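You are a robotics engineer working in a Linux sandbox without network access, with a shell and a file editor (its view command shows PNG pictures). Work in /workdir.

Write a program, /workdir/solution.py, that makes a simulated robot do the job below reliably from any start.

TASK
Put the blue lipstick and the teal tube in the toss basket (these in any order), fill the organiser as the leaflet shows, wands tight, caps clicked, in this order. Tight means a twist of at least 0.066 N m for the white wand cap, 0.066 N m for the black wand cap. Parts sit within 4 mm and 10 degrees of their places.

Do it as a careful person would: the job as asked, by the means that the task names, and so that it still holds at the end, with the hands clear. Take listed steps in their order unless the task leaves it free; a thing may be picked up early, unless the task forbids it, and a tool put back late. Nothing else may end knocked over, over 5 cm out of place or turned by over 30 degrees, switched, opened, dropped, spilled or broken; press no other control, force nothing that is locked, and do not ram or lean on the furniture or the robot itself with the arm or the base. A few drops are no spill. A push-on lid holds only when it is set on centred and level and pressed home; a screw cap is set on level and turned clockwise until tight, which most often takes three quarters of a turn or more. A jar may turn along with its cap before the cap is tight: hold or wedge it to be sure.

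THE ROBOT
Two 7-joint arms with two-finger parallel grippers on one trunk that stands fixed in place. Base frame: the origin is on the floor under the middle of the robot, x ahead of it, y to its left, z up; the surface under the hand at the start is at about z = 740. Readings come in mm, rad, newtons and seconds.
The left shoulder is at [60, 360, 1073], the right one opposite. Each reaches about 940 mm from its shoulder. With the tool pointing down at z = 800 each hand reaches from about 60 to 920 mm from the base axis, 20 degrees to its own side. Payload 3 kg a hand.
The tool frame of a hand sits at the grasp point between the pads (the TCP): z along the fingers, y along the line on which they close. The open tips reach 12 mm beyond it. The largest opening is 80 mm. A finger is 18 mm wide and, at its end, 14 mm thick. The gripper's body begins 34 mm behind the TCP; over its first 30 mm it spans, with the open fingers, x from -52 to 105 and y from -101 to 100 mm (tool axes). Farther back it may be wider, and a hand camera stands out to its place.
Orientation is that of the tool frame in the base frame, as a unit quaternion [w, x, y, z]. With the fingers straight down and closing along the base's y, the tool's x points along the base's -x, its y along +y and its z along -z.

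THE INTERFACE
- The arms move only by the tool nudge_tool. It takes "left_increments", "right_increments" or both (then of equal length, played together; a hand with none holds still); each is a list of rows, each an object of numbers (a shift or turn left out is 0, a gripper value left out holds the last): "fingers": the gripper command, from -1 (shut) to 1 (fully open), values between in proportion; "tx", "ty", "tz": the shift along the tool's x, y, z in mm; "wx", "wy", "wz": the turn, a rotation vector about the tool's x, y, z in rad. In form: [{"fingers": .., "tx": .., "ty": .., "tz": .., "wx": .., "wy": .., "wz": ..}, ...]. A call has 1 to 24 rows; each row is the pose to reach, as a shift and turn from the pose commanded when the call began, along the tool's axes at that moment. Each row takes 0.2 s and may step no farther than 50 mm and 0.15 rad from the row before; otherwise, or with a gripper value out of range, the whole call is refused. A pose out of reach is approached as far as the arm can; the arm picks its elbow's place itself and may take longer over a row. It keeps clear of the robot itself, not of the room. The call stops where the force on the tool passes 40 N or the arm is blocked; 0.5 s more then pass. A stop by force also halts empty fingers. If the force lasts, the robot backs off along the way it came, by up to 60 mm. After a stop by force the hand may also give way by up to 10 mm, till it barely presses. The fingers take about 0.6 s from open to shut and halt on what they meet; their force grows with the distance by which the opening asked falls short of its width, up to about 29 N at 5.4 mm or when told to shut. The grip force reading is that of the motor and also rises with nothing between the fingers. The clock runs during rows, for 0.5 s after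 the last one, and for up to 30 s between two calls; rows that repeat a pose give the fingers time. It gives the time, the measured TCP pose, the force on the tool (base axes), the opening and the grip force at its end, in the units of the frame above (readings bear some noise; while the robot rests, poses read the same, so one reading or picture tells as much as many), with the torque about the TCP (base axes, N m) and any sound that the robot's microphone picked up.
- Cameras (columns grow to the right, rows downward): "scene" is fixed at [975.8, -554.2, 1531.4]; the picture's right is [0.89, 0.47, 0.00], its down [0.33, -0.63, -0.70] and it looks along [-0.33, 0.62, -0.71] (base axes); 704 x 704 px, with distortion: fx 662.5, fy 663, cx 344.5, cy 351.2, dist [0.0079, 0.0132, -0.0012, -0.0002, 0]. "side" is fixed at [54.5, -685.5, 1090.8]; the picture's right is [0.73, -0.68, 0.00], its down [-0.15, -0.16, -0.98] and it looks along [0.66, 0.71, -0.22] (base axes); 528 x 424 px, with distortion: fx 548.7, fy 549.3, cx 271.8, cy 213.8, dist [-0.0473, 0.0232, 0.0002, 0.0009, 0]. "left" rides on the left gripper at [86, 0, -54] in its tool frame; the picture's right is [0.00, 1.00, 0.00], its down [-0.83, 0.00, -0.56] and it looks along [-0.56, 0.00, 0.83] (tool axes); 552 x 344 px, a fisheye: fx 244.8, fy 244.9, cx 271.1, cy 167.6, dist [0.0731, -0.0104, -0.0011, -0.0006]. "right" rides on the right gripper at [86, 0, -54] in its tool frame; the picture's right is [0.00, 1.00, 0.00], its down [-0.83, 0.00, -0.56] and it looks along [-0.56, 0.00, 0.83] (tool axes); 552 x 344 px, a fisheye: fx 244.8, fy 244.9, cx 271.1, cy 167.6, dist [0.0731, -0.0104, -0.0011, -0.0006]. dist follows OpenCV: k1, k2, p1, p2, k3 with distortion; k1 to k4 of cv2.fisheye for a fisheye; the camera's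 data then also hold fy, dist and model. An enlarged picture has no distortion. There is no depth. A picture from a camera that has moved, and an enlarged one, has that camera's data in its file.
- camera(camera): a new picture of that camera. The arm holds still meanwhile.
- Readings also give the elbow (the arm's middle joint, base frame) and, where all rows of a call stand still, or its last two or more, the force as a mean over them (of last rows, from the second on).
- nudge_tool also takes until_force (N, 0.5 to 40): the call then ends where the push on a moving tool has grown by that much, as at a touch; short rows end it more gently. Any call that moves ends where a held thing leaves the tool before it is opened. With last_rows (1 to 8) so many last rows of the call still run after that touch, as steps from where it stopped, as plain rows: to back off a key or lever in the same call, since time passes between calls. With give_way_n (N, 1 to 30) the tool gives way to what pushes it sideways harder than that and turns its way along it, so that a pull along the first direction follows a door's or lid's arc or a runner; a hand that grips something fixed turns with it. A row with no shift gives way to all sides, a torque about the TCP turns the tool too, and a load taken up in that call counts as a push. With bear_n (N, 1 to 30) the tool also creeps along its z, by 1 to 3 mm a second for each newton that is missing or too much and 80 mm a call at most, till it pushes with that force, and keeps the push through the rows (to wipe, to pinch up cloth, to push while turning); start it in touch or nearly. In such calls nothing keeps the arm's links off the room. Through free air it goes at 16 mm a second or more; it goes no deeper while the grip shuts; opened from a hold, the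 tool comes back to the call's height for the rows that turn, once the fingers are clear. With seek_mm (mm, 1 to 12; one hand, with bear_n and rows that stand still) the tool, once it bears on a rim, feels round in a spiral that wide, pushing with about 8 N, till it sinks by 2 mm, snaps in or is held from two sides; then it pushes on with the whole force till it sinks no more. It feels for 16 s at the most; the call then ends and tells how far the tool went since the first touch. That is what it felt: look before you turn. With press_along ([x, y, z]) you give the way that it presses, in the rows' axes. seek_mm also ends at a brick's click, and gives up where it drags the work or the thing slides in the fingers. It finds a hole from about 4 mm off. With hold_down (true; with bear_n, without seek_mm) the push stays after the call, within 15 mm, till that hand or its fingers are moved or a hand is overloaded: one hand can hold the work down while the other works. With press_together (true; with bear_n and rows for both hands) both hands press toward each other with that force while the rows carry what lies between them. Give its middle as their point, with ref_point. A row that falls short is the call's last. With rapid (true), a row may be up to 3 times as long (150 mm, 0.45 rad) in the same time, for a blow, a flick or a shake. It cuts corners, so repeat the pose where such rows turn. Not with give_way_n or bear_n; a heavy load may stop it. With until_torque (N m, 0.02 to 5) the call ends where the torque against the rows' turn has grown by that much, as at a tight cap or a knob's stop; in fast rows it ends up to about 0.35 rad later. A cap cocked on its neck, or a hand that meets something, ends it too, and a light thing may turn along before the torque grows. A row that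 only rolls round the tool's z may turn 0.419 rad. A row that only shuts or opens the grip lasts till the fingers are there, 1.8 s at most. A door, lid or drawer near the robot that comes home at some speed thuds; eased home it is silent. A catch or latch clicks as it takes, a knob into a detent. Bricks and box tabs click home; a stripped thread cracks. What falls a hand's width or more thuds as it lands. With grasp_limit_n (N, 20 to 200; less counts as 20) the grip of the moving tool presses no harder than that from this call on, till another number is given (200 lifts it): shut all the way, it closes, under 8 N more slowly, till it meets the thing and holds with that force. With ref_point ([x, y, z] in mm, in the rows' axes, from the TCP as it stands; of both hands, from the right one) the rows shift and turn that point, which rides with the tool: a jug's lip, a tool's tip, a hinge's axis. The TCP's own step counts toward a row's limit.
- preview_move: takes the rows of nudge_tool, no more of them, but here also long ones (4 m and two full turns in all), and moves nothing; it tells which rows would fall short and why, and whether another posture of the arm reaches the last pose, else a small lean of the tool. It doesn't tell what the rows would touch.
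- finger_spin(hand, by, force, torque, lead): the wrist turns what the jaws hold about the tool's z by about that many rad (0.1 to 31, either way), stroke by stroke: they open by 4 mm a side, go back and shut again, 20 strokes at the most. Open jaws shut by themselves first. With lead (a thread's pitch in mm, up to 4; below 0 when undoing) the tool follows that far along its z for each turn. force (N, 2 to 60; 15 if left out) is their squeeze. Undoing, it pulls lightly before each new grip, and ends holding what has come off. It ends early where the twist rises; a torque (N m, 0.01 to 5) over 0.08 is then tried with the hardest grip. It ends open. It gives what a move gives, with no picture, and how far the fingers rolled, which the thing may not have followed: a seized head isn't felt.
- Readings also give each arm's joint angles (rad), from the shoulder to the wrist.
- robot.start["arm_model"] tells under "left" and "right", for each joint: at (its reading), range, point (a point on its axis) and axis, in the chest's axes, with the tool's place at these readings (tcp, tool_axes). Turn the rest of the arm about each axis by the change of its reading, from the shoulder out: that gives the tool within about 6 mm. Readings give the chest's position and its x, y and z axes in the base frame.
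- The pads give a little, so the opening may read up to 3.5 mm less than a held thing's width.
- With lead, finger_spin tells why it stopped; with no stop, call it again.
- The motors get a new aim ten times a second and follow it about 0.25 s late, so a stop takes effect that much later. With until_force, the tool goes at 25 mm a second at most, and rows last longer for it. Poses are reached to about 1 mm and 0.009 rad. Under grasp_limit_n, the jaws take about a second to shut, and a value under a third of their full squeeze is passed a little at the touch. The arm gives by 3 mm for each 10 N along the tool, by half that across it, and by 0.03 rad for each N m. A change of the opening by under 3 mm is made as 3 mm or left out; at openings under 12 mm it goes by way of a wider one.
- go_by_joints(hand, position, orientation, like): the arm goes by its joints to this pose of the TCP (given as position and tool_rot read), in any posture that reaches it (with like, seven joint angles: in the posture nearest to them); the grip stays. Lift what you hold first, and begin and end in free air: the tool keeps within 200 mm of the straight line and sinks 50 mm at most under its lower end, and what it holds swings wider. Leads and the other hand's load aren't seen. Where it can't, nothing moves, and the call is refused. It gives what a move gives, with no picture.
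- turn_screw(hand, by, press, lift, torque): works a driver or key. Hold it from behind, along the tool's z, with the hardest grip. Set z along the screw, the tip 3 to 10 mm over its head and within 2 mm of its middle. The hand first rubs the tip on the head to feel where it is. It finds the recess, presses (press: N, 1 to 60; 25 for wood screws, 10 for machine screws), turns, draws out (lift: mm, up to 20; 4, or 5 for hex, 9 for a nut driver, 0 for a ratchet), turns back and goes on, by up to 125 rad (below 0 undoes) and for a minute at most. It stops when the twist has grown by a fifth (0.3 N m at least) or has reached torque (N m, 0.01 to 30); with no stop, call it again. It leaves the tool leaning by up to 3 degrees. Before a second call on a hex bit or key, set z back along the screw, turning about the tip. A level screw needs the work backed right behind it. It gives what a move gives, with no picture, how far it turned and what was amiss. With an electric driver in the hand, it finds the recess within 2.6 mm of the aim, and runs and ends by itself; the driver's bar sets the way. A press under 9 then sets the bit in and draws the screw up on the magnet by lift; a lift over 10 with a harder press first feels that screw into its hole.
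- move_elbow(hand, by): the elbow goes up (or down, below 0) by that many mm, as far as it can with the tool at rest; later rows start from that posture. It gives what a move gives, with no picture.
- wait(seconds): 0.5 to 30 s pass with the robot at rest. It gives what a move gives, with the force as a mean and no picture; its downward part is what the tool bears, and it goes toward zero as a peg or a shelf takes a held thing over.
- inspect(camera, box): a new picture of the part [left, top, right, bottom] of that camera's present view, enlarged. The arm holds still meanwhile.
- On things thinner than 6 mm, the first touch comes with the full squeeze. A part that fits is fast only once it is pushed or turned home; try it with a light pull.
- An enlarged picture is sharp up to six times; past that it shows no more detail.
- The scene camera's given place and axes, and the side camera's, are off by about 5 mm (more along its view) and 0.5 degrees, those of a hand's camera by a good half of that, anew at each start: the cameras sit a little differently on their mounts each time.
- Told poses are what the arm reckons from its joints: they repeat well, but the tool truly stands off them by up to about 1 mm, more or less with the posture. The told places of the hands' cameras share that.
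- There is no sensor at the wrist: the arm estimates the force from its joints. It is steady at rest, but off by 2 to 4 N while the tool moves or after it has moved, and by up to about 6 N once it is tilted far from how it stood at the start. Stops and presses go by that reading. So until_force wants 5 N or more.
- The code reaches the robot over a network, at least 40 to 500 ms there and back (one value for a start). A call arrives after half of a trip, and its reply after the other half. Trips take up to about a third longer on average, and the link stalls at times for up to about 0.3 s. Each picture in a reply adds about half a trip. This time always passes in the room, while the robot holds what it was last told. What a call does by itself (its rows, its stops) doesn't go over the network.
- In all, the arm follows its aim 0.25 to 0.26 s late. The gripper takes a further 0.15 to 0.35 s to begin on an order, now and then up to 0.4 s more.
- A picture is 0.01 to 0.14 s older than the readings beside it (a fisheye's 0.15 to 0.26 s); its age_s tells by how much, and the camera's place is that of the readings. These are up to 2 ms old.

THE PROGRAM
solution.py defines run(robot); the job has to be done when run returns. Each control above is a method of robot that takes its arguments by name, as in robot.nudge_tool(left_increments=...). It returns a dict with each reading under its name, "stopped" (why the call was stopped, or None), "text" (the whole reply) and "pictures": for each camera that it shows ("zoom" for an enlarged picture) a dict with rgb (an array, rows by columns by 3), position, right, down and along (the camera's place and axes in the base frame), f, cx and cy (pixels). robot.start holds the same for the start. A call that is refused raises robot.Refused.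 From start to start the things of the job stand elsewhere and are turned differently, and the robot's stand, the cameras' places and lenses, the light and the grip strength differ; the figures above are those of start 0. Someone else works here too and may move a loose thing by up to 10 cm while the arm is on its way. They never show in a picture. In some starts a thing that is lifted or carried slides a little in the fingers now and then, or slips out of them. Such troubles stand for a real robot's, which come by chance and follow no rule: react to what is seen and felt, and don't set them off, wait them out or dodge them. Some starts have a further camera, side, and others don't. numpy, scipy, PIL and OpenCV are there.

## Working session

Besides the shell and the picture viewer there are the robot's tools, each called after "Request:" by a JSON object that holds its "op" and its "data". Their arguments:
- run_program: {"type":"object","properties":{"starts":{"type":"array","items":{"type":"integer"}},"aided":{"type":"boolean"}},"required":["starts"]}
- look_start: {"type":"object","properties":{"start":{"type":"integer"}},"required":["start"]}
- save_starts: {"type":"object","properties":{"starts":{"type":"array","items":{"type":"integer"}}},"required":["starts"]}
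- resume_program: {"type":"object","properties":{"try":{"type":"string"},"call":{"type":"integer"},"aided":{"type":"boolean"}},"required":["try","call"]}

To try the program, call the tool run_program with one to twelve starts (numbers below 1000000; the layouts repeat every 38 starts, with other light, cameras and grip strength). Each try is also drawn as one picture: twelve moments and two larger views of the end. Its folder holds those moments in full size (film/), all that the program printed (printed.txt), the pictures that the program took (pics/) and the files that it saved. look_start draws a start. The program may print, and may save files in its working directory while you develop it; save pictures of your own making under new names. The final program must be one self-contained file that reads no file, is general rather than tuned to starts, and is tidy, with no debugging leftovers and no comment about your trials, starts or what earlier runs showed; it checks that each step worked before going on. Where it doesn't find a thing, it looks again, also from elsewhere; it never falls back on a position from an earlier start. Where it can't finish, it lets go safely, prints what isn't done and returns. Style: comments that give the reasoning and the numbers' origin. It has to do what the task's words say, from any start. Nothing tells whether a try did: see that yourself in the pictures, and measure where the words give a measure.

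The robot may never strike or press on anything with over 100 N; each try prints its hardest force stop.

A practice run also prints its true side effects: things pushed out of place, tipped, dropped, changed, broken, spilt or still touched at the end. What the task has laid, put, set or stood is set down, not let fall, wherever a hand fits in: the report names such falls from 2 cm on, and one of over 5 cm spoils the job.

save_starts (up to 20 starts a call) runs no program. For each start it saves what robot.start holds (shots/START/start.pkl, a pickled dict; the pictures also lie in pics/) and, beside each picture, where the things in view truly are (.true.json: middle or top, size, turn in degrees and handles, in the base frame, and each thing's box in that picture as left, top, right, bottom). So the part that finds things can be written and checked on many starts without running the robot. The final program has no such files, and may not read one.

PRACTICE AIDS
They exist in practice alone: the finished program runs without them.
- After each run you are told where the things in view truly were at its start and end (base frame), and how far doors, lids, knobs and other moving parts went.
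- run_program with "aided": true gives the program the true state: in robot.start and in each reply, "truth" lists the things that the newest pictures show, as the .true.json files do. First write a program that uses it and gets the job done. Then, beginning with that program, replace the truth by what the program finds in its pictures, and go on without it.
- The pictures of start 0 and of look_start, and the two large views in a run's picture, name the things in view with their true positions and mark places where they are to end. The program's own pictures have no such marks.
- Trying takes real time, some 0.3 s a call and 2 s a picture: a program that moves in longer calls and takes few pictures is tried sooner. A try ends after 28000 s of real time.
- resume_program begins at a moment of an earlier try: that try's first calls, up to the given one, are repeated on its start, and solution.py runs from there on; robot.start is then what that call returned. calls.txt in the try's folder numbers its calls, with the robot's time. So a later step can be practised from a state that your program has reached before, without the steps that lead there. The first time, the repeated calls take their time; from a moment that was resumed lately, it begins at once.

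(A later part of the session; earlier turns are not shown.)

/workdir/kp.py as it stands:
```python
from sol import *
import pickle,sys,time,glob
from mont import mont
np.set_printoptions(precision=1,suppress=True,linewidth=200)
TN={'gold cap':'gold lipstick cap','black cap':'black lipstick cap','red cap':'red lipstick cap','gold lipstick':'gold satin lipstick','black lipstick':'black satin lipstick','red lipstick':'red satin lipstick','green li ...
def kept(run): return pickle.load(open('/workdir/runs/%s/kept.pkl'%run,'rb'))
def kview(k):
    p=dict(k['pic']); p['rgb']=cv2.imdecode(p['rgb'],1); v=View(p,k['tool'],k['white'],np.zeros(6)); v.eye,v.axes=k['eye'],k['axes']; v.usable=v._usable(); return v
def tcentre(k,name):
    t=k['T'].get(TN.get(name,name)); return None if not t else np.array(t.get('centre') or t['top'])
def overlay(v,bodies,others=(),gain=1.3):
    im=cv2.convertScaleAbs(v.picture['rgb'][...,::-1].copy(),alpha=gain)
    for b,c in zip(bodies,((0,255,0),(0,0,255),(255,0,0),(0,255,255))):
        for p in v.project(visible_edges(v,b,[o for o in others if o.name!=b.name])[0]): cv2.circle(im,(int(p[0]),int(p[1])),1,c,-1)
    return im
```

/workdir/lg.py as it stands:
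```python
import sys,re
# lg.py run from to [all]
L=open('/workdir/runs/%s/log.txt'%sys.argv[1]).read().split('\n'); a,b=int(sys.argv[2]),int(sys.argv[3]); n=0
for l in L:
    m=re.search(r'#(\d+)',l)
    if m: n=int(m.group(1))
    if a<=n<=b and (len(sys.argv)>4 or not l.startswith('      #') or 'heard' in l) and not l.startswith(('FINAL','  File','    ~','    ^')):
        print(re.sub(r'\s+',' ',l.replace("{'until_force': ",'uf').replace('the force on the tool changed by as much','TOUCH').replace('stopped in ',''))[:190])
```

Request:
{"op": "run_program", "data": {"starts": [5,7,16,23,28,29,34], "aided": true}}

```text
start 5: the program ran to its end; ended at 960 s after 554 calls; force stops 0; side effects: none; picture: runs/022_start5/film.png
truly, at the start (base frame, mm): blue lipstick middle [558.0, -87.0, 770.0], turned 155.0 degrees; toss basket top [658.0, -365.0, 742.0], turned -90.0 degrees; teal tube middle [799.0, 251.0, 781.0], turned -59.0 degrees; marble organiser middle [763.0, 53.0, 755.0], turned -176.0 degrees; gold satin lipstick middle [600.0, 63.0, 774.0], turned -150.0 degrees; black satin lipstick middle [705.0, 171.0, 774.0], turned 167.0 degrees; red satin lipstick middle [624.0, -57.0, 774.0], turned -137.0 degrees; green satin lipstick middle [800.0, 169.0, 778.0], turned -118.0 degrees; pink lip cream middle [791.0, -252.0, 773.0], turned -119.0 degrees; orange lip cream middle [731.0, -110.0, 789.0], turned -113.0 degrees; purple lip cream middle [822.0, -73.0, 773.0], turned -3.0 degrees; brown lip cream middle [666.0, -204.0, 789.0], turned -58.0 degrees; gold lipstick cap middle [780.0, -108.0, 762.0], turned 85.0 degrees; black lipstick cap middle [646.0, 218.0, 762.0], turned 41.0 degrees; red lipstick cap middle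 [664.0, 305.0, 762.0], turned 177.0 degrees; white wand cap middle [755.0, -159.0, 795.0], turned -100.0 degrees
truly, at the end (base frame, mm): blue lipstick middle [658.0, -388.0, 772.0], turned 137.0 degrees; toss basket top [658.0, -365.0, 742.0], turned -90.0 degrees; teal tube middle [659.0, -341.0, 783.0], turned -136.0 degrees; marble organiser middle [720.0, 52.0, 755.0], turned -176.0 degrees; gold satin lipstick middle [600.0, 63.0, 774.0], turned -150.0 degrees; black satin lipstick middle [705.0, 171.0, 774.0], turned 167.0 degrees; red satin lipstick middle [624.0, -57.0, 774.0], turned -137.0 degrees; green satin lipstick middle [800.0, 169.0, 778.0], turned -118.0 degrees; pink lip cream middle [781.0, 31.0, 783.0], turned -176.0 degrees; orange lip cream middle [743.0, 28.0, 799.0], turned -176.0 degrees; purple lip cream middle [702.0, 25.0, 783.0], turned 4.0 degrees; brown lip cream middle [662.0, 22.0, 799.0], turned 4.0 degrees; gold lipstick cap middle [780.0, -108.0, 762.0], turned 85.0 degrees; black lipstick cap middle [646.0, 218.0, 762.0], turned 41.0 degrees; red lipstick cap middle [664.0, 305.0, 762.0], turned 177.0 degrees; white wand cap middle [781.0, 31.0, 808.0], turned 5.0 degrees
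Looking again: there is no clear way for the hand.
Looking again: there is no clear way for the hand.
Looking again: there is no clear way for the hand.
Looking again: there is no clear way for the hand.
Looking again: there is no clear way for the hand.
Looking again: there is no clear way for the hand.
Not done: white wand cap, black wand cap, gold lipstick, black lipstick, red lipstick, green lipstick, gold cap, black cap, red cap.
done 6/15 calls 554 real 911 cpu 108

start 7: the program ran to its end; ended at 1311 s after 794 calls; force stops 0; side effects: none; picture: runs/022_start7/film.png
truly, at the start (base frame, mm): blue lipstick middle [635.0, 146.0, 770.0], turned -84.0 degrees; toss basket top [708.0, -165.0, 742.0], turned -90.0 degrees; teal tube middle [691.0, 416.0, 781.0], turned -97.0 degrees; marble organiser middle [803.0, 186.0, 755.0], turned 4.0 degrees; gold satin lipstick middle [590.0, 137.0, 774.0], turned 96.0 degrees; black satin lipstick middle [744.0, 364.0, 774.0], turned 58.0 degrees; red satin lipstick middle [662.0, 44.0, 774.0], turned -70.0 degrees; green satin lipstick middle [758.0, 88.0, 778.0], turned -170.0 degrees; pink lip cream middle [604.0, -138.0, 773.0], turned -125.0 degrees; orange lip cream middle [761.0, 19.0, 789.0], turned -94.0 degrees; purple lip cream middle [866.0, -24.0, 773.0], turned 1.0 degrees; brown lip cream middle [645.0, -21.0, 789.0], turned -95.0 degrees; gold lipstick cap middle [707.0, 470.0, 762.0], turned 172.0 degrees; black lipstick cap middle [880.0, 519.0, 762.0], turned -93.0 degrees; red lipstick cap middle [618.0, 564.0, 762.0], turned 114.0 degrees; white wand cap middle [816.0, -19.0, 795.0], turned -89.0 degrees
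truly, at the end (base frame, mm): blue lipstick middle [708.0, -188.0, 772.0], turned -41.0 degrees; toss basket top [708.0, -165.0, 742.0], turned -90.0 degrees; teal tube middle [708.0, -140.0, 783.0], turned -32.0 degrees; marble organiser middle [762.0, 188.0, 755.0], turned 7.0 degrees; gold satin lipstick middle [706.0, 160.0, 784.0], turned 74.0 degrees; black satin lipstick middle [745.0, 166.0, 784.0], turned 21.0 degrees; red satin lipstick middle [784.0, 172.0, 784.0], turned -52.0 degrees; green satin lipstick middle [825.0, 177.0, 788.0], turned 173.0 degrees; pink lip cream middle [700.0, 206.0, 783.0], turned -83.0 degrees; orange lip cream middle [738.0, 210.0, 799.0], turned -173.0 degrees; purple lip cream middle [779.0, 217.0, 783.0], turned -173.0 degrees; brown lip cream middle [818.0, 222.0, 799.0], turned 8.0 degrees; gold lipstick cap middle [706.0, 160.0, 804.0], turned 153.0 degrees; black lipstick cap middle [745.0, 166.0, 804.0], turned -45.0 degrees; red lipstick cap middle [784.0, 172.0, 804.0], turned 99.0 degrees; white wand cap middle [700.0, 206.0, 805.0], turned 97.0 degrees
All is in its place.
done 15/15 calls 794 real 1241 cpu 135

start 16: the program ran to its end; ended at 1741 s after 940 calls; force stops 0; side effects: none; picture: runs/022_start16/film.png
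truly, at the start (base frame, mm): blue lipstick middle [627.0, 223.0, 770.0], turned 137.0 degrees; toss basket top [688.0, -185.0, 742.0], turned 176.0 degrees; teal tube middle [732.0, 429.0, 781.0], turned -42.0 degrees; marble organiser middle [806.0, 154.0, 755.0], turned 180.0 degrees; gold satin lipstick middle [654.0, 296.0, 774.0], turned 80.0 degrees; black satin lipstick middle [780.0, 243.0, 774.0], turned 94.0 degrees; red satin lipstick middle [648.0, 125.0, 774.0], turned -29.0 degrees; green satin lipstick middle [836.0, 310.0, 778.0], turned 0.0 degrees; pink lip cream middle [892.0, 67.0, 773.0], turned 168.0 degrees; orange lip cream middle [619.0, -22.0, 789.0], turned -87.0 degrees; purple lip cream middle [591.0, 105.0, 773.0], turned -40.0 degrees; brown lip cream middle [792.0, 33.0, 789.0], turned -94.0 degrees; gold lipstick cap middle [839.0, 357.0, 762.0], turned 33.0 degrees; black lipstick cap middle [681.0, 225.0, 762.0], turned 81.0 degrees; red lipstick cap middle [822.0, 438.0, 762.0], turned -100.0 degrees; white wand cap middle [850.0, -52.0, 795.0], turned -86.0 degrees
truly, at the end (base frame, mm): blue lipstick middle [665.0, -184.0, 772.0], turned 162.0 degrees; toss basket top [688.0, -185.0, 742.0], turned 176.0 degrees; teal tube middle [711.0, -187.0, 783.0], turned -47.0 degrees; marble organiser middle [767.0, 156.0, 755.0], turned -177.0 degrees; gold satin lipstick middle [654.0, 296.0, 774.0], turned 80.0 degrees; black satin lipstick middle [780.0, 243.0, 774.0], turned 94.0 degrees; red satin lipstick middle [648.0, 125.0, 774.0], turned -29.0 degrees; green satin lipstick middle [836.0, 310.0, 778.0], turned 0.0 degrees; pink lip cream middle [828.0, 133.0, 783.0], turned 92.0 degrees; orange lip cream middle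 [788.0, 131.0, 799.0], turned 3.0 degrees; purple lip cream middle [748.0, 128.0, 783.0], turned -87.0 degrees; brown lip cream middle [709.0, 127.0, 799.0], turned -87.0 degrees; gold lipstick cap middle [839.0, 357.0, 762.0], turned 33.0 degrees; black lipstick cap middle [681.0, 225.0, 762.0], turned 81.0 degrees; red lipstick cap middle [822.0, 438.0, 762.0], turned -100.0 degrees; white wand cap middle [828.0, 133.0, 805.0], turned 4.0 degrees
Looking again: the organiser is not seen where it was.
Looking again: the purple lip cream is not seen where it was.
Looking again: the purple lip cream is not seen where it was.
Looking again: the purple lip cream is not seen where it was.
Looking again: the purple lip cream is not seen where it was.
Looking again: the purple lip cream is not seen where it was.
Looking again: the purple lip cream is not seen where it was.
Not done: black wand cap, gold lipstick, black lipstick, red lipstick, green lipstick, gold cap, black cap, red cap.
done 7/15 calls 940 real 1456 cpu 148

start 23: the program ran to its end; ended at 1674 s after 887 calls; force stops 0; side effects: none; picture: runs/022_start23/film.png
truly, at the start (base frame, mm): blue lipstick middle [716.0, 335.0, 770.0], turned 114.0 degrees; toss basket top [643.0, -229.0, 742.0], turned -1.0 degrees; teal tube middle [835.0, 243.0, 781.0], turned -86.0 degrees; marble organiser middle [543.0, 197.0, 755.0], turned -167.0 degrees; gold satin lipstick middle [702.0, 198.0, 774.0], turned 107.0 degrees; black satin lipstick middle [740.0, 69.0, 774.0], turned 45.0 degrees; red satin lipstick middle [679.0, 105.0, 774.0], turned 103.0 degrees; green satin lipstick middle [635.0, 452.0, 778.0], turned 33.0 degrees; pink lip cream middle [512.0, 38.0, 773.0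], turned -55.0 degrees; orange lip cream middle [620.0, -89.0, 789.0], turned -90.0 degrees; purple lip cream middle [533.0, -150.0, 773.0], turned -106.0 degrees; brown lip cream middle [809.0, -71.0, 789.0], turned -58.0 degrees; gold lipstick cap middle [724.0, 24.0, 762.0], turned -44.0 degrees; black lipstick cap middle [827.0, 81.0, 762.0], turned -170.0 degrees; red lipstick cap middle [665.0, 379.0, 762.0], turned -138.0 degrees; white wand cap middle [752.0, -53.0, 795.0], turned -86.0 degrees
truly, at the end (base frame, mm): blue lipstick middle [619.0, -229.0, 772.0], turned 73.0 degrees; toss basket top [643.0, -229.0, 742.0], turned -1.0 degrees; teal tube middle [667.0, -230.0, 783.0], turned -117.0 degrees; marble organiser middle [543.0, 197.0, 755.0], turned -167.0 degrees; gold satin lipstick middle [370.0, -63.0, 774.0], turned 105.0 degrees; black satin lipstick middle [740.0, 69.0, 774.0], turned 45.0 degrees; red satin lipstick middle [679.0, 105.0, 774.0], turned 103.0 degrees; green satin lipstick middle [635.0, 452.0, 778.0], turned 33.0 degrees; pink lip cream middle [607.0, 185.0, 783.0], turned -77.0 degrees; orange lip cream middle [568.0, 177.0, 799.0], turned -76.0 degrees; purple lip cream middle [529.0, 168.0, 783.0], turned 12.0 degrees; brown lip cream middle [491.0, 159.0, 799.0], turned -77.0 degrees; gold lipstick cap middle [724.0, 24.0, 762.0], turned -44.0 degrees; black lipstick cap middle [827.0, 81.0, 762.0], turned -170.0 degrees; red lipstick cap middle [665.0, 379.0, 762.0], turned -138.0 degrees; white wand cap middle [607.0, 185.0, 805.0], turned 14.0 degrees
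Looking again: the organiser is not seen where it was.
Looking again: the organiser is not seen where it was.
Looking again: the organiser is not seen where it was.
Looking again: the organiser is not seen where it was.
Looking again: the organiser is not seen where it was.
Looking again: the organiser is not seen where it was.
Not done: gold lipstick, black lipstick, red lipstick, green lipstick, gold cap, black cap, red cap.
done 8/15 calls 887 real 1349 cpu 108

start 28: the program ran to its end; ended at 1911 s after 1171 calls; force stops 0; side effects: none; picture: runs/022_start28/film.png
truly, at the start (base frame, mm): blue lipstick middle [745.0, 272.0, 770.0], turned -52.0 degrees; toss basket top [574.0, -202.0, 742.0], turned -103.0 degrees; teal tube middle [802.0, 196.0, 781.0], turned -66.0 degrees; marble organiser middle [823.0, 10.0, 755.0], turned 87.0 degrees; gold satin lipstick middle [726.0, 214.0, 774.0], turned 159.0 degrees; black satin lipstick middle [707.0, 337.0, 774.0], turned 115.0 degrees; red satin lipstick middle [612.0, 102.0, 774.0], turned -57.0 degrees; green satin lipstick middle [647.0, 197.0, 778.0], turned 109.0 degrees; pink lip cream middle [693.0, 54.0, 773.0], turned -40.0 degrees; orange lip cream middle [620.0, -36.0, 789.0], turned -101.0 degrees; purple lip cream middle [676.0, -161.0, 773.0], turned 136.0 degrees; brown lip cream middle [727.0, -86.0, 789.0], turned -57.0 degrees; gold lipstick cap middle [662.0, 4.0, 762.0], turned 46.0 degrees; black lipstick cap middle [832.0, 244.0, 762.0], turned 31.0 degrees; red lipstick cap middle [593.0, 282.0, 762.0], turned -121.0 degrees; white wand cap middle [792.0, -180.0, 795.0], turned -90.0 degrees
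truly, at the end (base frame, mm): blue lipstick middle [569.0, -226.0, 772.0], turned -13.0 degrees; toss basket top [574.0, -202.0, 742.0], turned -103.0 degrees; teal tube middle [580.0, -177.0, 783.0], turned -61.0 degrees; marble organiser middle [787.0, 29.0, 755.0], turned 89.0 degrees; gold satin lipstick middle [806.0, -31.0, 784.0], turned 5.0 degrees; black satin lipstick middle [805.0, 9.0, 784.0], turned 157.0 degrees; red satin lipstick middle [806.0, 49.0, 784.0], turned 4.0 degrees; green satin lipstick middle [807.0, 89.0, 788.0], turned 162.0 degrees; pink lip cream middle [760.0, -31.0, 783.0], turned -3.0 degrees; orange lip cream middle [761.0, 9.0, 799.0], turned -1.0 degrees; purple lip cream middle [761.0, 49.0, 783.0], turned 179.0 degrees; brown lip cream middle [762.0, 89.0, 799.0], turned -92.0 degrees; gold lipstick cap middle [439.0, -10.0, 762.0], turned 86.0 degrees; black lipstick cap middle [832.0, 244.0, 762.0], turned 31.0 degrees; red lipstick cap middle [593.0, 282.0, 762.0], turned -121.0 degrees; white wand cap middle [760.0, -31.0, 805.0], turned 86.0 degrees
Looking again: the gold lipstick is not seen where it was.
Looking again: the gold lipstick is not seen where it was.
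Looking again: the gold lipstick is not seen where it was.
Looking again: the gold lipstick is not seen where it was.
Looking again: the gold lipstick is not seen where it was.
Looking again: the gold lipstick is not seen where it was.
Not done: gold cap, black cap, red cap.
done 12/15 calls 1171 real 1557 cpu 134

start 29: the program ran to its end; ended at 1414 s after 871 calls; force stops 0; side effects: none; picture: runs/022_start29/film.png
truly, at the start (base frame, mm): blue lipstick middle [602.0, 249.0, 770.0], turned 56.0 degrees; toss basket top [708.0, -265.0, 742.0], turned -90.0 degrees; teal tube middle [846.0, 294.0, 781.0], turned -70.0 degrees; marble organiser middle [764.0, 108.0, 755.0], turned -92.0 degrees; gold satin lipstick middle [854.0, 59.0, 774.0], turned 117.0 degrees; black satin lipstick middle [609.0, 114.0, 774.0], turned 40.0 degrees; red satin lipstick middle [594.0, 34.0, 774.0], turned 129.0 degrees; green satin lipstick middle [774.0, -23.0, 778.0], turned -139.0 degrees; pink lip cream middle [603.0, -150.0, 773.0], turned -136.0 degrees; orange lip cream middle [667.0, -50.0, 789.0], turned -115.0 degrees; purple lip cream middle [651.0, 58.0, 773.0], turned -99.0 degrees; brown lip cream middle [719.0, -112.0, 789.0], turned -95.0 degrees; gold lipstick cap middle [773.0, 275.0, 762.0], turned -167.0 degrees; black lipstick cap middle [671.0, 301.0, 762.0], turned -9.0 degrees; red lipstick cap middle [658.0, 243.0, 762.0], turned 82.0 degrees; white wand cap middle [819.0, -105.0, 795.0], turned -94.0 degrees
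truly, at the end (base frame, mm): blue lipstick middle [706.0, -287.0, 772.0], turned 59.0 degrees; toss basket top [708.0, -265.0, 742.0], turned -90.0 degrees; teal tube middle [707.0, -241.0, 783.0], turned -132.0 degrees; marble organiser middle [764.0, 108.0, 755.0], turned -92.0 degrees; gold satin lipstick middle [746.0, 170.0, 784.0], turned -60.0 degrees; black satin lipstick middle [744.0, 130.0, 784.0], turned 111.0 degrees; red satin lipstick middle [743.0, 89.0, 784.0], turned -138.0 degrees; green satin lipstick middle [741.0, 49.0, 788.0], turned -167.0 degrees; pink lip cream middle [793.0, 167.0, 783.0], turned -168.0 degrees; orange lip cream middle [792.0, 127.0, 799.0], turned -92.0 degrees; purple lip cream middle [789.0, 87.0, 783.0], turned 176.0 degrees; brown lip cream middle [788.0, 47.0, 799.0], turned -92.0 degrees; gold lipstick cap middle [746.0, 170.0, 804.0], turned -134.0 degrees; black lipstick cap middle [744.0, 130.0, 804.0], turned 60.0 degrees; red lipstick cap middle [743.0, 89.0, 804.0], turned 86.0 degrees; white wand cap middle [793.0, 167.0, 805.0], turned 16.0 degrees
All is in its place.
done 15/15 calls 871 real 1305 cpu 96

start 34: the program ran to its end; ended at 1297 s after 781 calls; force stops 0; side effects: none; picture: runs/022_start34/film.png
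truly, at the start (base frame, mm): blue lipstick middle [679.0, 251.0, 770.0], turned 64.0 degrees; toss basket top [708.0, -315.0, 742.0], turned -90.0 degrees; teal tube middle [743.0, 199.0, 781.0], turned -63.0 degrees; marble organiser middle [707.0, 10.0, 755.0], turned -27.0 degrees; gold satin lipstick middle [459.0, 257.0, 774.0], turned -51.0 degrees; black satin lipstick middle [895.0, 299.0, 774.0], turned 0.0 degrees; red satin lipstick middle [485.0, 59.0, 774.0], turned 14.0 degrees; green satin lipstick middle [681.0, 300.0, 778.0], turned 84.0 degrees; pink lip cream middle [612.0, -167.0, 773.0], turned 153.0 degrees; orange lip cream middle [693.0, -169.0, 789.0], turned -94.0 degrees; purple lip cream middle [879.0, -86.0, 773.0], turned 56.0 degrees; brown lip cream middle [715.0, -112.0, 789.0], turned -73.0 degrees; gold lipstick cap middle [530.0, 264.0, 762.0], turned 16.0 degrees; black lipstick cap middle [800.0, 318.0, 762.0], turned -9.0 degrees; red lipstick cap middle [530.0, 189.0, 762.0], turned 81.0 degrees; white wand cap middle [812.0, -123.0, 795.0], turned -95.0 degrees
truly, at the end (base frame, mm): blue lipstick middle [711.0, -339.0, 772.0], turned 11.0 degrees; toss basket top [708.0, -315.0, 742.0], turned -90.0 degrees; teal tube middle [708.0, -289.0, 783.0], turned -137.0 degrees; marble organiser middle [707.0, 10.0, 755.0], turned -27.0 degrees; gold satin lipstick middle [645.0, 19.0, 784.0], turned -122.0 degrees; black satin lipstick middle [681.0, 1.0, 784.0], turned 54.0 degrees; red satin lipstick middle [715.0, -17.0, 784.0], turned 7.0 degrees; green satin lipstick middle [752.0, -35.0, 788.0], turned 19.0 degrees; pink lip cream middle [665.0, 60.0, 783.0], turned -119.0 degrees; orange lip cream middle [701.0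, 43.0, 799.0], turned -117.0 degrees; purple lip cream middle [736.0, 24.0, 783.0], turned -119.0 degrees; brown lip cream middle [772.0, 6.0, 799.0], turned -28.0 degrees; gold lipstick cap middle [645.0, 19.0, 804.0], turned -47.0 degrees; black lipstick cap middle [681.0, 1.0, 804.0], turned -81.0 degrees; red lipstick cap middle [715.0, -17.0, 804.0], turned 4.0 degrees; white wand cap middle [665.0, 60.0, 805.0], turned 151.0 degrees
All is in its place.
done 15/15 calls 781 real 1264 cpu 107
```

```bash
cd /workdir; cut -c1-330 o1.txt; cat sh.py; grep -n "TROUBLE" runs/022_start5/log.txt | head -3; python lg.py 022_start5 335 365 a
```

```text
0 15/15 829 calls 85s  [] extra ['blue lipstick', 'teal tube', 'pink lip cream'] ['pink lip cream>None r-20:4.7'] []
1 15/15 731 calls 49s  [] extra ['teal tube'] [] []
2 15/15 723 calls 117s  [] extra ['teal tube'] [] []
3 15/15 721 calls 95s  [] extra ['teal tube'] [] []
4 15/15 780 calls 62s  [] extra [] [] []
5 6/15 533 calls 26s {'organiser': 45} [] extra ['teal tube'] [] ['Looking again: there is no clear way for the hand.', 'Not done: white wand cap, black wand cap, gold lipstick, black lipstick, red lipstick, green lipstick, gold cap, black cap, red cap.']
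6 15/15 704 calls 46s  [] extra [] [] []
7 15/15 736 calls 120s {'organiser': 45} [] extra ['purple lip cream'] ['purple lip cream>None r28:9.6'] []
8 15/15 740 calls 52s  [] extra ['teal tube', 'black cap'] ['black cap>None r35:7.1'] []
9 15/15 839 calls 68s  [] extra ['teal tube', 'pink lip cream', 'purple lip cream'] ['purple lip cream>None r-10:4.1'] []
10 15/15 734 calls 37s  [] extra ['blue lipstick', 'teal tube'] [] []
11 15/15 701 calls 36s  [] extra [] [] []
12 15/15 701 calls 36s  [] extra [] [] []
13 15/15 706 calls 30s  [] extra [] [] []
14 15/15 782 calls 37s  [] extra [] [] []
15 15/15 725 calls 32s  [] extra ['black cap'] [] []
16 15/15 717 calls 39s {'organiser': 45} ['REACH 726 69'] extra [] ['pink lip cream>organiser l35:4.5', 'white wand cap>pink lip cream l47:5.0'] []
17 15/15 777 calls 36s  [] extra [] [] []
18 15/15 704 calls 32s  [] extra [] [] []
19 15/15 775 calls 37s  [] extra [] [] []
20 15/15 730 calls 32s  ['REACH 725 -1'] extra [] [] []
21 15/15 766 calls 43s  [] extra [] [] []
22 15/15 722 calls 62s  [] extra ['blue lipstick'] ['gold cap>gold lipstick r40:5.7'] []
23 15/15 705 calls 37s  ['HIT teal tube #8 box 2', 'HIT teal tube #9 box 1', 'HIT teal tube #9 box 0'] extra [] [] []
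24 15/15 705 calls 46s  [] extra [] [] []
25 15/15 720 calls 39s  [] extra ['teal tube'] [] []
26 15/15 706 calls 35s  [] extra [] [] []
27 15/15 795 calls 44s  [] extra ['teal tube'] [] []
28 15/15 822 calls 42s {'organiser': 45} ['REACH 725 -72'] extra ['purple lip cream', 'gold lipstick'] ['gold lipstick>None l0:4.4', 'black lipstick>organiser l10:4.2'] []
29 15/15 813 calls 42s  [] extra ['gold lipstick', 'teal tube'] [] []
30 15/15 707 calls 35s  [] extra [] [] []
31 15/15 784 calls 32s  [] extra [] [] []
32 15/15 721 calls 31s  [] extra ['teal tube'] [] []
33 15/15 730 calls 50s  [] extra ['purple lip cream'] ['purple lip cream>None r15:6.2'] []
# sh.py run n1 n2 ... : overlay of kept views with those call numbers
from kp import *
K=kept(sys.argv[1]); ims=[]
for k in K:
    if str(k['n']) in sys.argv[2:] or k['tag'] in sys.argv[2:]:
        v=kview(k); B=[Body(*b) for b in k['bodies']]; O=[Body(*b) for b in k['others']]
        if ims and ims[-1][0]==k['n'] and k['bodies']: ims[-1][2]+=B[-1:]
        else: ims.append([k['n'],v,B[-1:],O])
mont([overlay(v,B,O) for n,v,B,O in ims],'v/sh.png',cols=min(3,len(ims)),size=520) if 0 else None
out=[cv2.resize(overlay(v,B,O),(520,520) if v.rgb.shape[0]==v.rgb.shape[1] else (520,324)) for n,v,B,O in ims]
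while len(out)%min(3,len(out)): out.append(out[0]*0)
c=min(3,len(out)); cv2.imwrite('v/sh.png',np.vstack([np.hstack(out[i:i+c]) for i in range(0,len(out),c)]))
275:  TROUBLE #316 there is no clear way for the hand
303:  TROUBLE #364 there is no clear way for the hand
331:  TROUBLE #410 there is no clear way for the hand
 #335 l 17 rows [649.8, 494.7, 999.2] y-0 F [3.1, -0.2, -0.7] M -0.02 gap 79.8 J -0.3 0.1 -0.0 -0.2 e1359 
 #338 l 11 rows [420.2, 494.4, 999.9] y-0 F [1.9, 0.3, -0.1] M -0.02 gap 79.8 J -0.4 0.1 0.0 -0.4 e1396 
 #341 r 3 rows f=1.00 [329.2, -500.5, 1029.3] y0 F [4.0, -1.7, 1.0] M 0.04 gap 80.2 J -0.5 -0.0 -0.0 -0.5 e1359 
 #342 l 8 rows [329.7, 499.3, 1029.5] y0 F [2.4, 0.4, 0.5] M 0.04 gap 79.8 J -0.5 -0.0 -0.0 -0.5 e1358 
 #343 r 12 rows [421.6, -215.2, 999.5] y-0 F [1.6, -1.6, 1.8] M 0.1 gap 80.2 J -0.1 0.5 0.3 0.2 e1388 
 #346 r 11 rows [649.7, -215.1, 999.2] y-0 F [2.7, -1.9, -0.2] M 0.12 gap 80.2 J -0.2 0.5 -0.2 0.4 e1355 
 #349 r 17 rows [699.8, -94.9, 1000.6] y-90 F [0.5, -2.7, -1.6] M 0.05 gap 80.2 J 0.1 0.3 -0.2 2.1 e1307 
 #352 r 24 rows [700.3, -95.2, 1000.9] y75 F [0.9, 0.1, -0.7] M 0.06 gap 80.2 J -0.2 0.8 -0.5 -0.7 e1290 
 #353 r 5 rows [699.4, -95.4, 1000.4] y90 F [3.9, -0.5, 0.9] M 0.08 gap 80.2 J -0.2 0.8 -0.5 -0.9 e1287 
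 #357 r 17 rows [650.2, 25.6, 999.7] y0 F [2.6, -1.8, -0.4] M 0.11 gap 80.2 J 0.1 0.6 -0.3 0.8 e1288 
 #360 r 11 rows [420.1, 24.0, 999.2] y-0 F [1.2, -2.3, -0.6] M 0.13 gap 80.2 J 0.1 0.7 -0.0 0.8 e1387 
 renew organiser q 0.29 err [ 0.2 -2.2 -0. ] dyaw -0 ttilt 0
 renew basket q 0.83 err [-0.5 -1.3 -2. ] dyaw 1 ttilt None
 renew stand q 0.49 
 found [869.5 -26. 740. ] missing [] []
== #362 t=588 white wand cap
 grip white wand cap left [781.2 29.3 849.7] yaw 5 tilt 0 cost 3.4
 #363 l 3 rows f=-0.32 [329.9, 499.3, 1029.5] y0 F [1.4, 0.9, 1.5] M 0.06 gap 27.0 J -0.5 -0.0 -0.0 -0.5 e1358 
 #364 r 17 rows [330.2, -499.5, 1028.0] y0 F [3.1, -1.0, -0.1] M 0.06 gap 80.2 J -0.3 -0.1 -0.1 -0.4 e1358 
 TROUBLE #364 there is no clear way for the hand
```

```bash
cd /workdir && for s in 16 23 28; do echo "--- $s"; grep -B3 "TROUBLE" runs/022_start$s/log.txt | grep -v "^      #" | cut -c1-170 | head -24; done
```

```text
--- 16
   ~~ #155 slid pink lip cream [ 1.7 -0.8  1.2] tilt 1 expected 0 foot z 865 held 6s
    #156 examine_load pink lip cream q 0.66 shift [ 2.  -0.3 -3. ] err [ 1.6 -4.4 -3.3] dyaw -0 ttilt 1 like 0.76
  TROUBLE #156 the organiser is not seen where it was
--
  put to purple lip cream [748.9 128.2 765.7]
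    #557 examine_load black wand cap q 0.89 shift [0.8 0.6 0.2]  like 0.18
  TROUBLE #557 the purple lip cream is not seen where it was
--
  put to purple lip cream [748.9 128.2 765.7]
    #629 examine_load black wand cap q 0.89 shift [ 0.7 -0.3 -0.1]  like 0.18
  TROUBLE #629 the purple lip cream is not seen where it was
--
  put to purple lip cream [748.9 128.2 765.7]
    #701 examine_load black wand cap q 0.89 shift [ 0.8 -0.1 -0.1]  like 0.18
  TROUBLE #701 the purple lip cream is not seen where it was
--
  put to purple lip cream [748.9 128.2 765.7]
    #777 examine_load black wand cap q 0.89 shift [0.8 0.3 0.2]  like 0.19
  TROUBLE #777 the purple lip cream is not seen where it was
--
  put to purple lip cream [748.9 128.2 765.7]
    #852 examine_load black wand cap q 0.89 shift [ 0.9  0.1 -0.2]  like 0.18
  TROUBLE #852 the purple lip cream is not seen where it was
--
--- 23
    #517 examine organiser q 0.48 shift [ 0.9  0.8 -0. ] err [ 0.2  0.5 -0. ] dyaw 0 ttilt 0 
    #520 examine_load gold lipstick q 0.72 shift [ 0.  -0.1 -0.5] err [ 0.1  0.6 -0.1] dyaw -0 ttilt 0 like 0.63
  TROUBLE #520 the organiser is not seen where it was
--
    #590 examine organiser q 0.44 shift [ 0.1  0.1 -0. ] err [ 0.3  0.5 -0. ] dyaw 0 ttilt 0 
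    #593 examine_load gold lipstick q 0.88 shift [0.  0.2 0.9] err [-0.1  0.6  0.8] dyaw 0 ttilt 0 like 0.65
  TROUBLE #593 the organiser is not seen where it was
--
    #663 examine organiser q 0.48 shift [-0.2 -0.1 -0. ] err [ 0.1  0.4 -0. ] dyaw 0 ttilt 0 
    #666 examine_load gold lipstick q 0.81 shift [0.4 0.4 0.1] err [ 0.7  0.8 -0.1] dyaw -0 ttilt 0 like 0.62
  TROUBLE #666 the organiser is not seen where it was
--
    #733 examine organiser q 0.48 shift [ 0.2 -0.2 -0. ] err [ 0.3  0.3 -0. ] dyaw 0 ttilt 0 
    #736 examine_load gold lipstick q 0.69 shift [-0.2  0.1 -0.6] err [ 0.4  0.8 -0.9] dyaw -0 ttilt 0 like 0.61
  TROUBLE #736 the organiser is not seen where it was
--
    #804 examine organiser q 0.46 shift [-0.1  0.1 -0. ] err [ 0.2  0.4 -0. ] dyaw 0 ttilt 0 
    #808 examine_load gold lipstick q 0.79 shift [ 0.  -0.1  0.9] err [-0.   0.7  1.2] dyaw 0 ttilt 0 like 0.64
  TROUBLE #808 the organiser is not seen where it was
--
    #875 examine organiser q 0.45 shift [-0.  0. -0.] err [ 0.2  0.4 -0. ] dyaw 0 ttilt 0 
    #878 examine_load gold lipstick q 0.88 shift [-0.4  0.6  0.7] err [0.4 1.7 0.8] dyaw 0 ttilt 0 like 0.61
  TROUBLE #878 the organiser is not seen where it was
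--- 28
  lower (0, 0) above 1.2 tip off [ 0.3 -0.1] yaw -1 tilt 5 err [-0.7 -0.5  1.1] dyaw -0 ttilt 1
  TROUBLE #677 the gold lipstick is not seen where it was
--
  lower (0, 0) above 0.5 tip off [-0.2  0.3] yaw -1 tilt 10 err [-0.1 -0.5  0.5] dyaw 0 ttilt 0
  TROUBLE #713 the black lipstick is not seen where it was
--
  lower (0, 0) above -0.3 tip off [0.  0.3] yaw -1 tilt 5 err [ 0.1 -0.5 -0.3] dyaw 0 ttilt 0
  TROUBLE #750 the red lipstick is not seen where it was
--
    #804 examine gold lipstick q 0.66 shift [ 1.5 -1.1 -0. ] err [ 1.7 -1.6 -0. ] dyaw 0 ttilt 0 like 0.09
    #808 examine_load gold cap q 0.86 shift [0.4 0.2 0.2] err [ 0.6 -1.4  0.1] dyaw 0 ttilt 0 like 0.70
  TROUBLE #808 the gold lipstick is not seen where it was
--
    #874 examine gold lipstick q 0.66 shift [ 0.3  0.1 -0. ] err [ 2.  -1.5 -0. ] dyaw 0 ttilt 0 like 0.10
    #878 examine_load gold cap q 0.86 shift [ 0.6 -0.1 -0.1] err [ 0.2 -0.7  0.3] dyaw 0 ttilt 1 like 0.70
  TROUBLE #878 the gold lipstick is not seen where it was
--
    #944 examine gold lipstick q 0.44 shift [ 1.1 -0.1 -0. ] err [ 3.1 -1.6 -0. ] dyaw 0 ttilt 0 like 0.04
    #947 examine_load gold cap q 0.82 shift [ 0.5 -0.  -0.4] err [-0.8 -1.3  0.5] dyaw 0 ttilt 0 like 0.73
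  TROUBLE #947 the gold lipstick is not seen where it was
--
    #1013 examine gold lipstick q 0.51 shift [ 1.1 -0.1  0. ] err [ 4.2 -1.6 -0. ] dyaw -0 ttilt 0 like 0.04
    #1017 examine_load gold cap q 0.86 shift [ 0.4  0.4 -0.3] err [ 0.4 -1.5 -0. ] dyaw 0 ttilt 0 like 0.80
  TROUBLE #1017 the gold lipstick is not seen where it was
```

```bash
cd /workdir && for s in 16 23 28; do echo "--- $s"; grep -A1 "TROUBLE" runs/022_start$s/log.txt | grep examine | cut -c1-150 | head -7; done; python lg.py 022_start16 95 160 | cut -c1-160; python sh.py 022_start16 156 557; cp v/sh.png v/s1.png;  python sh.py 022_start23 517 520; cp v/sh.png v/s2.png; python sh.py 022_start28 677 804 808; python - <<'EOF'
import cv2,numpy as np
a,b,c=[cv2.imread('/workdir/v/'+n) for n in('s1.png','s2.png','sh.png')]
top=np.hstack([a,b[:,520:]]); cv2.imwrite('/workdir/v/sh.png',np.vstack([top,c]))
EOF
```

```text
--- 16
    #156 examine organiser q 0.33 shift [-0.2 -0.6  0. ] err [ 0.7 -1.   0. ] dyaw 0 ttilt 0 
    #557 examine purple lip cream q 0.33 shift [-8.  -9.1  0. ] err [-7.1 -8.9  0. ] dyaw 0 ttilt 0 like -0.00
    #629 examine purple lip cream q 0.28 shift [-8.4 -9.1 -0. ] err [-7.5 -8.9  0. ] dyaw 0 ttilt 0 like -0.00
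    #701 examine purple lip cream q 0.26 shift [-8.1 -8.9 -0. ] err [-7.2 -8.7  0. ] dyaw 0 ttilt 0 like -0.00
    #777 examine purple lip cream q 0.32 shift [-8.  -9.3  0. ] err [-7.2 -9.2  0. ] dyaw 0 ttilt 0 like -0.00
    #852 examine purple lip cream q 0.32 shift [-7.6 -9.2  0. ] err [-6.8 -9.   0. ] dyaw 0 ttilt 0 like -0.00
    #925 examine purple lip cream q 0.32 shift [-8.5 -9.3  0. ] err [-7.6 -9.1  0. ] dyaw 0 ttilt 0 like -0.00
--- 23
    #520 examine organiser q 0.25 shift [-0.1 -1.1 -0. ] err [ 0.1 -0.6 -0. ] dyaw 0 ttilt 0 
    #593 examine organiser q 0.25 shift [-0.3 -1.2  0. ] err [ 0.  -0.7 -0. ] dyaw 0 ttilt 0 
    #666 examine organiser q 0.24 shift [ 0.4 -1.  -0. ] err [ 0.5 -0.6 -0. ] dyaw 0 ttilt 0 
    #736 examine organiser q 0.27 shift [ 0.1 -1.  -0. ] err [ 0.5 -0.7 -0. ] dyaw 0 ttilt 0 
    #808 examine organiser q 0.25 shift [ 0.1 -1.2 -0. ] err [ 0.3 -0.8 -0. ] dyaw 1 ttilt 0 
    #878 examine organiser q 0.25 shift [-0.2 -1.3  0. ] err [-0.  -0.9 -0. ] dyaw 0 ttilt 0 
--- 28
    #677 examine gold lipstick q 0.00 shift [-3. -3.  0.] err [-2.7 -4.4 -0. ] dyaw -0 ttilt 0 like 0.05
    #713 examine black lipstick q 0.00 shift [-3. -3.  0.] err [-2.9 -3.6 -0. ] dyaw 0 ttilt 0 like 0.04
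    #750 examine red lipstick q 0.00 shift [-3. -3.  0.] err [-3.  -3.5 -0. ] dyaw 0 ttilt 0 like 0.00
    #808 examine gold lipstick q 0.33 shift [4.9 0.1 0. ] err [ 6.6 -1.5 -0. ] dyaw 0 ttilt 0 like 0.04
    #878 examine gold lipstick q 0.00 shift [-3. -3.  0.] err [-1.  -4.5 -0. ] dyaw 0 ttilt 0 like 0.04
    #947 examine gold lipstick q 0.00 shift [-3. -3.  0.] err [ 0.1 -4.6 -0. ] dyaw 0 ttilt 0 like 0.04
    #1017 examine gold lipstick q 0.00 shift [-3. -3.  0.] err [ 1.2 -4.6 -0. ] dyaw -0 ttilt 0 like 0.05
 gripped True 14.1
 put to basket [ 664.6 -183.8 742. ]
 #103 examine_load blue lipstick q 0.84 shift [-0.3 0.4 -0.1] err [1.5 0.1 0. ] dyaw 0 ttilt 0 like 0.46
 #103 examine basket q 0.53 shift [ 1.4 -0.3 0. ] err [ 1.9 -0.8 -2. ] dyaw -0 ttilt None 
 lower (0, 0) above 0.8 tip off [ 0.3 -0.2] yaw -47 tilt 21 err [ 1.3 -0.3 0.8] dyaw -0 ttilt 0
 basket area blue lipstick 148
== #112 t=243 teal tube
 #117 examine teal tube q 0.49 shift [0.3 0.4 0. ] err [ 0.8 0.3 -0. ] dyaw -0 ttilt 0 like 0.53
 grip teal tube left [732.8 429.3 798. ] yaw -42 tilt 25 cost 1.6
 #122 examine teal tube q 0.43 shift [ 0.7 -1.2 0. ] err [ 1.5 -0.9 -0. ] dyaw -0 ttilt 0 like 0.59
 gripped True 10.6
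 put to basket [ 713.9 -187.6 742. ]
 #130 examine_load teal tube q 0.51 shift [ 0. 0.4 -0.7] err [ 1.9 -1.3 -0.5] dyaw -0 ttilt 0 like 0.65
 #130 examine basket q 0.66 shift [-0.4 0.1 0. ] err [ 1.5 -0.8 -2. ] dyaw -1 ttilt None 
 lower (0, 0) above 0.1 tip off [ 0.7 -0.2] yaw -47 tilt 25 err [ 2. -1.3 0.1] dyaw -0 ttilt 0
 basket area teal tube 1044
== #139 t=303 pink lip cream
 #144 examine pink lip cream q 0.76 shift [1.1 0.7 0. ] err [ 2.5 -0.8 -0. ] dyaw 0 ttilt 0 like 0.62
 grip pink lip cream left [894.5 66.2 797. ] yaw -12 tilt 35 cost 4.6
 #148 examine pink lip cream q 0.65 shift [ 2.9 -0.3 0. ] err [ 5.4 -1.1 -0. ] dyaw 7 ttilt 0 like 0.67
 gripped True 18.4
 put to organiser [829.2 132.9 750. ]
 ~~ #155 slid pink lip cream [ 1.7 -0.8 1.2] tilt 1 expected 0 foot z 865 held 6s
 #156 examine_load pink lip cream q 0.66 shift [ 2. -0.3 -3. ] err [ 1.6 -4.4 -3.3] dyaw -0 ttilt 1 like 0.76
 TROUBLE #156 the organiser is not seen where it was
 #156 examine organiser q 0.33 shift [-0.2 -0.6 0. ] err [ 0.7 -1. 0. ] dyaw 0 ttilt 0 
 put to None [400. -10. 740.]
 lower (0, 0) above -3.8 tip off [ 1.1 -0.2] yaw -97 tilt 35 err [ 2.2 -5. -3.9] dyaw 0 ttilt 1
```

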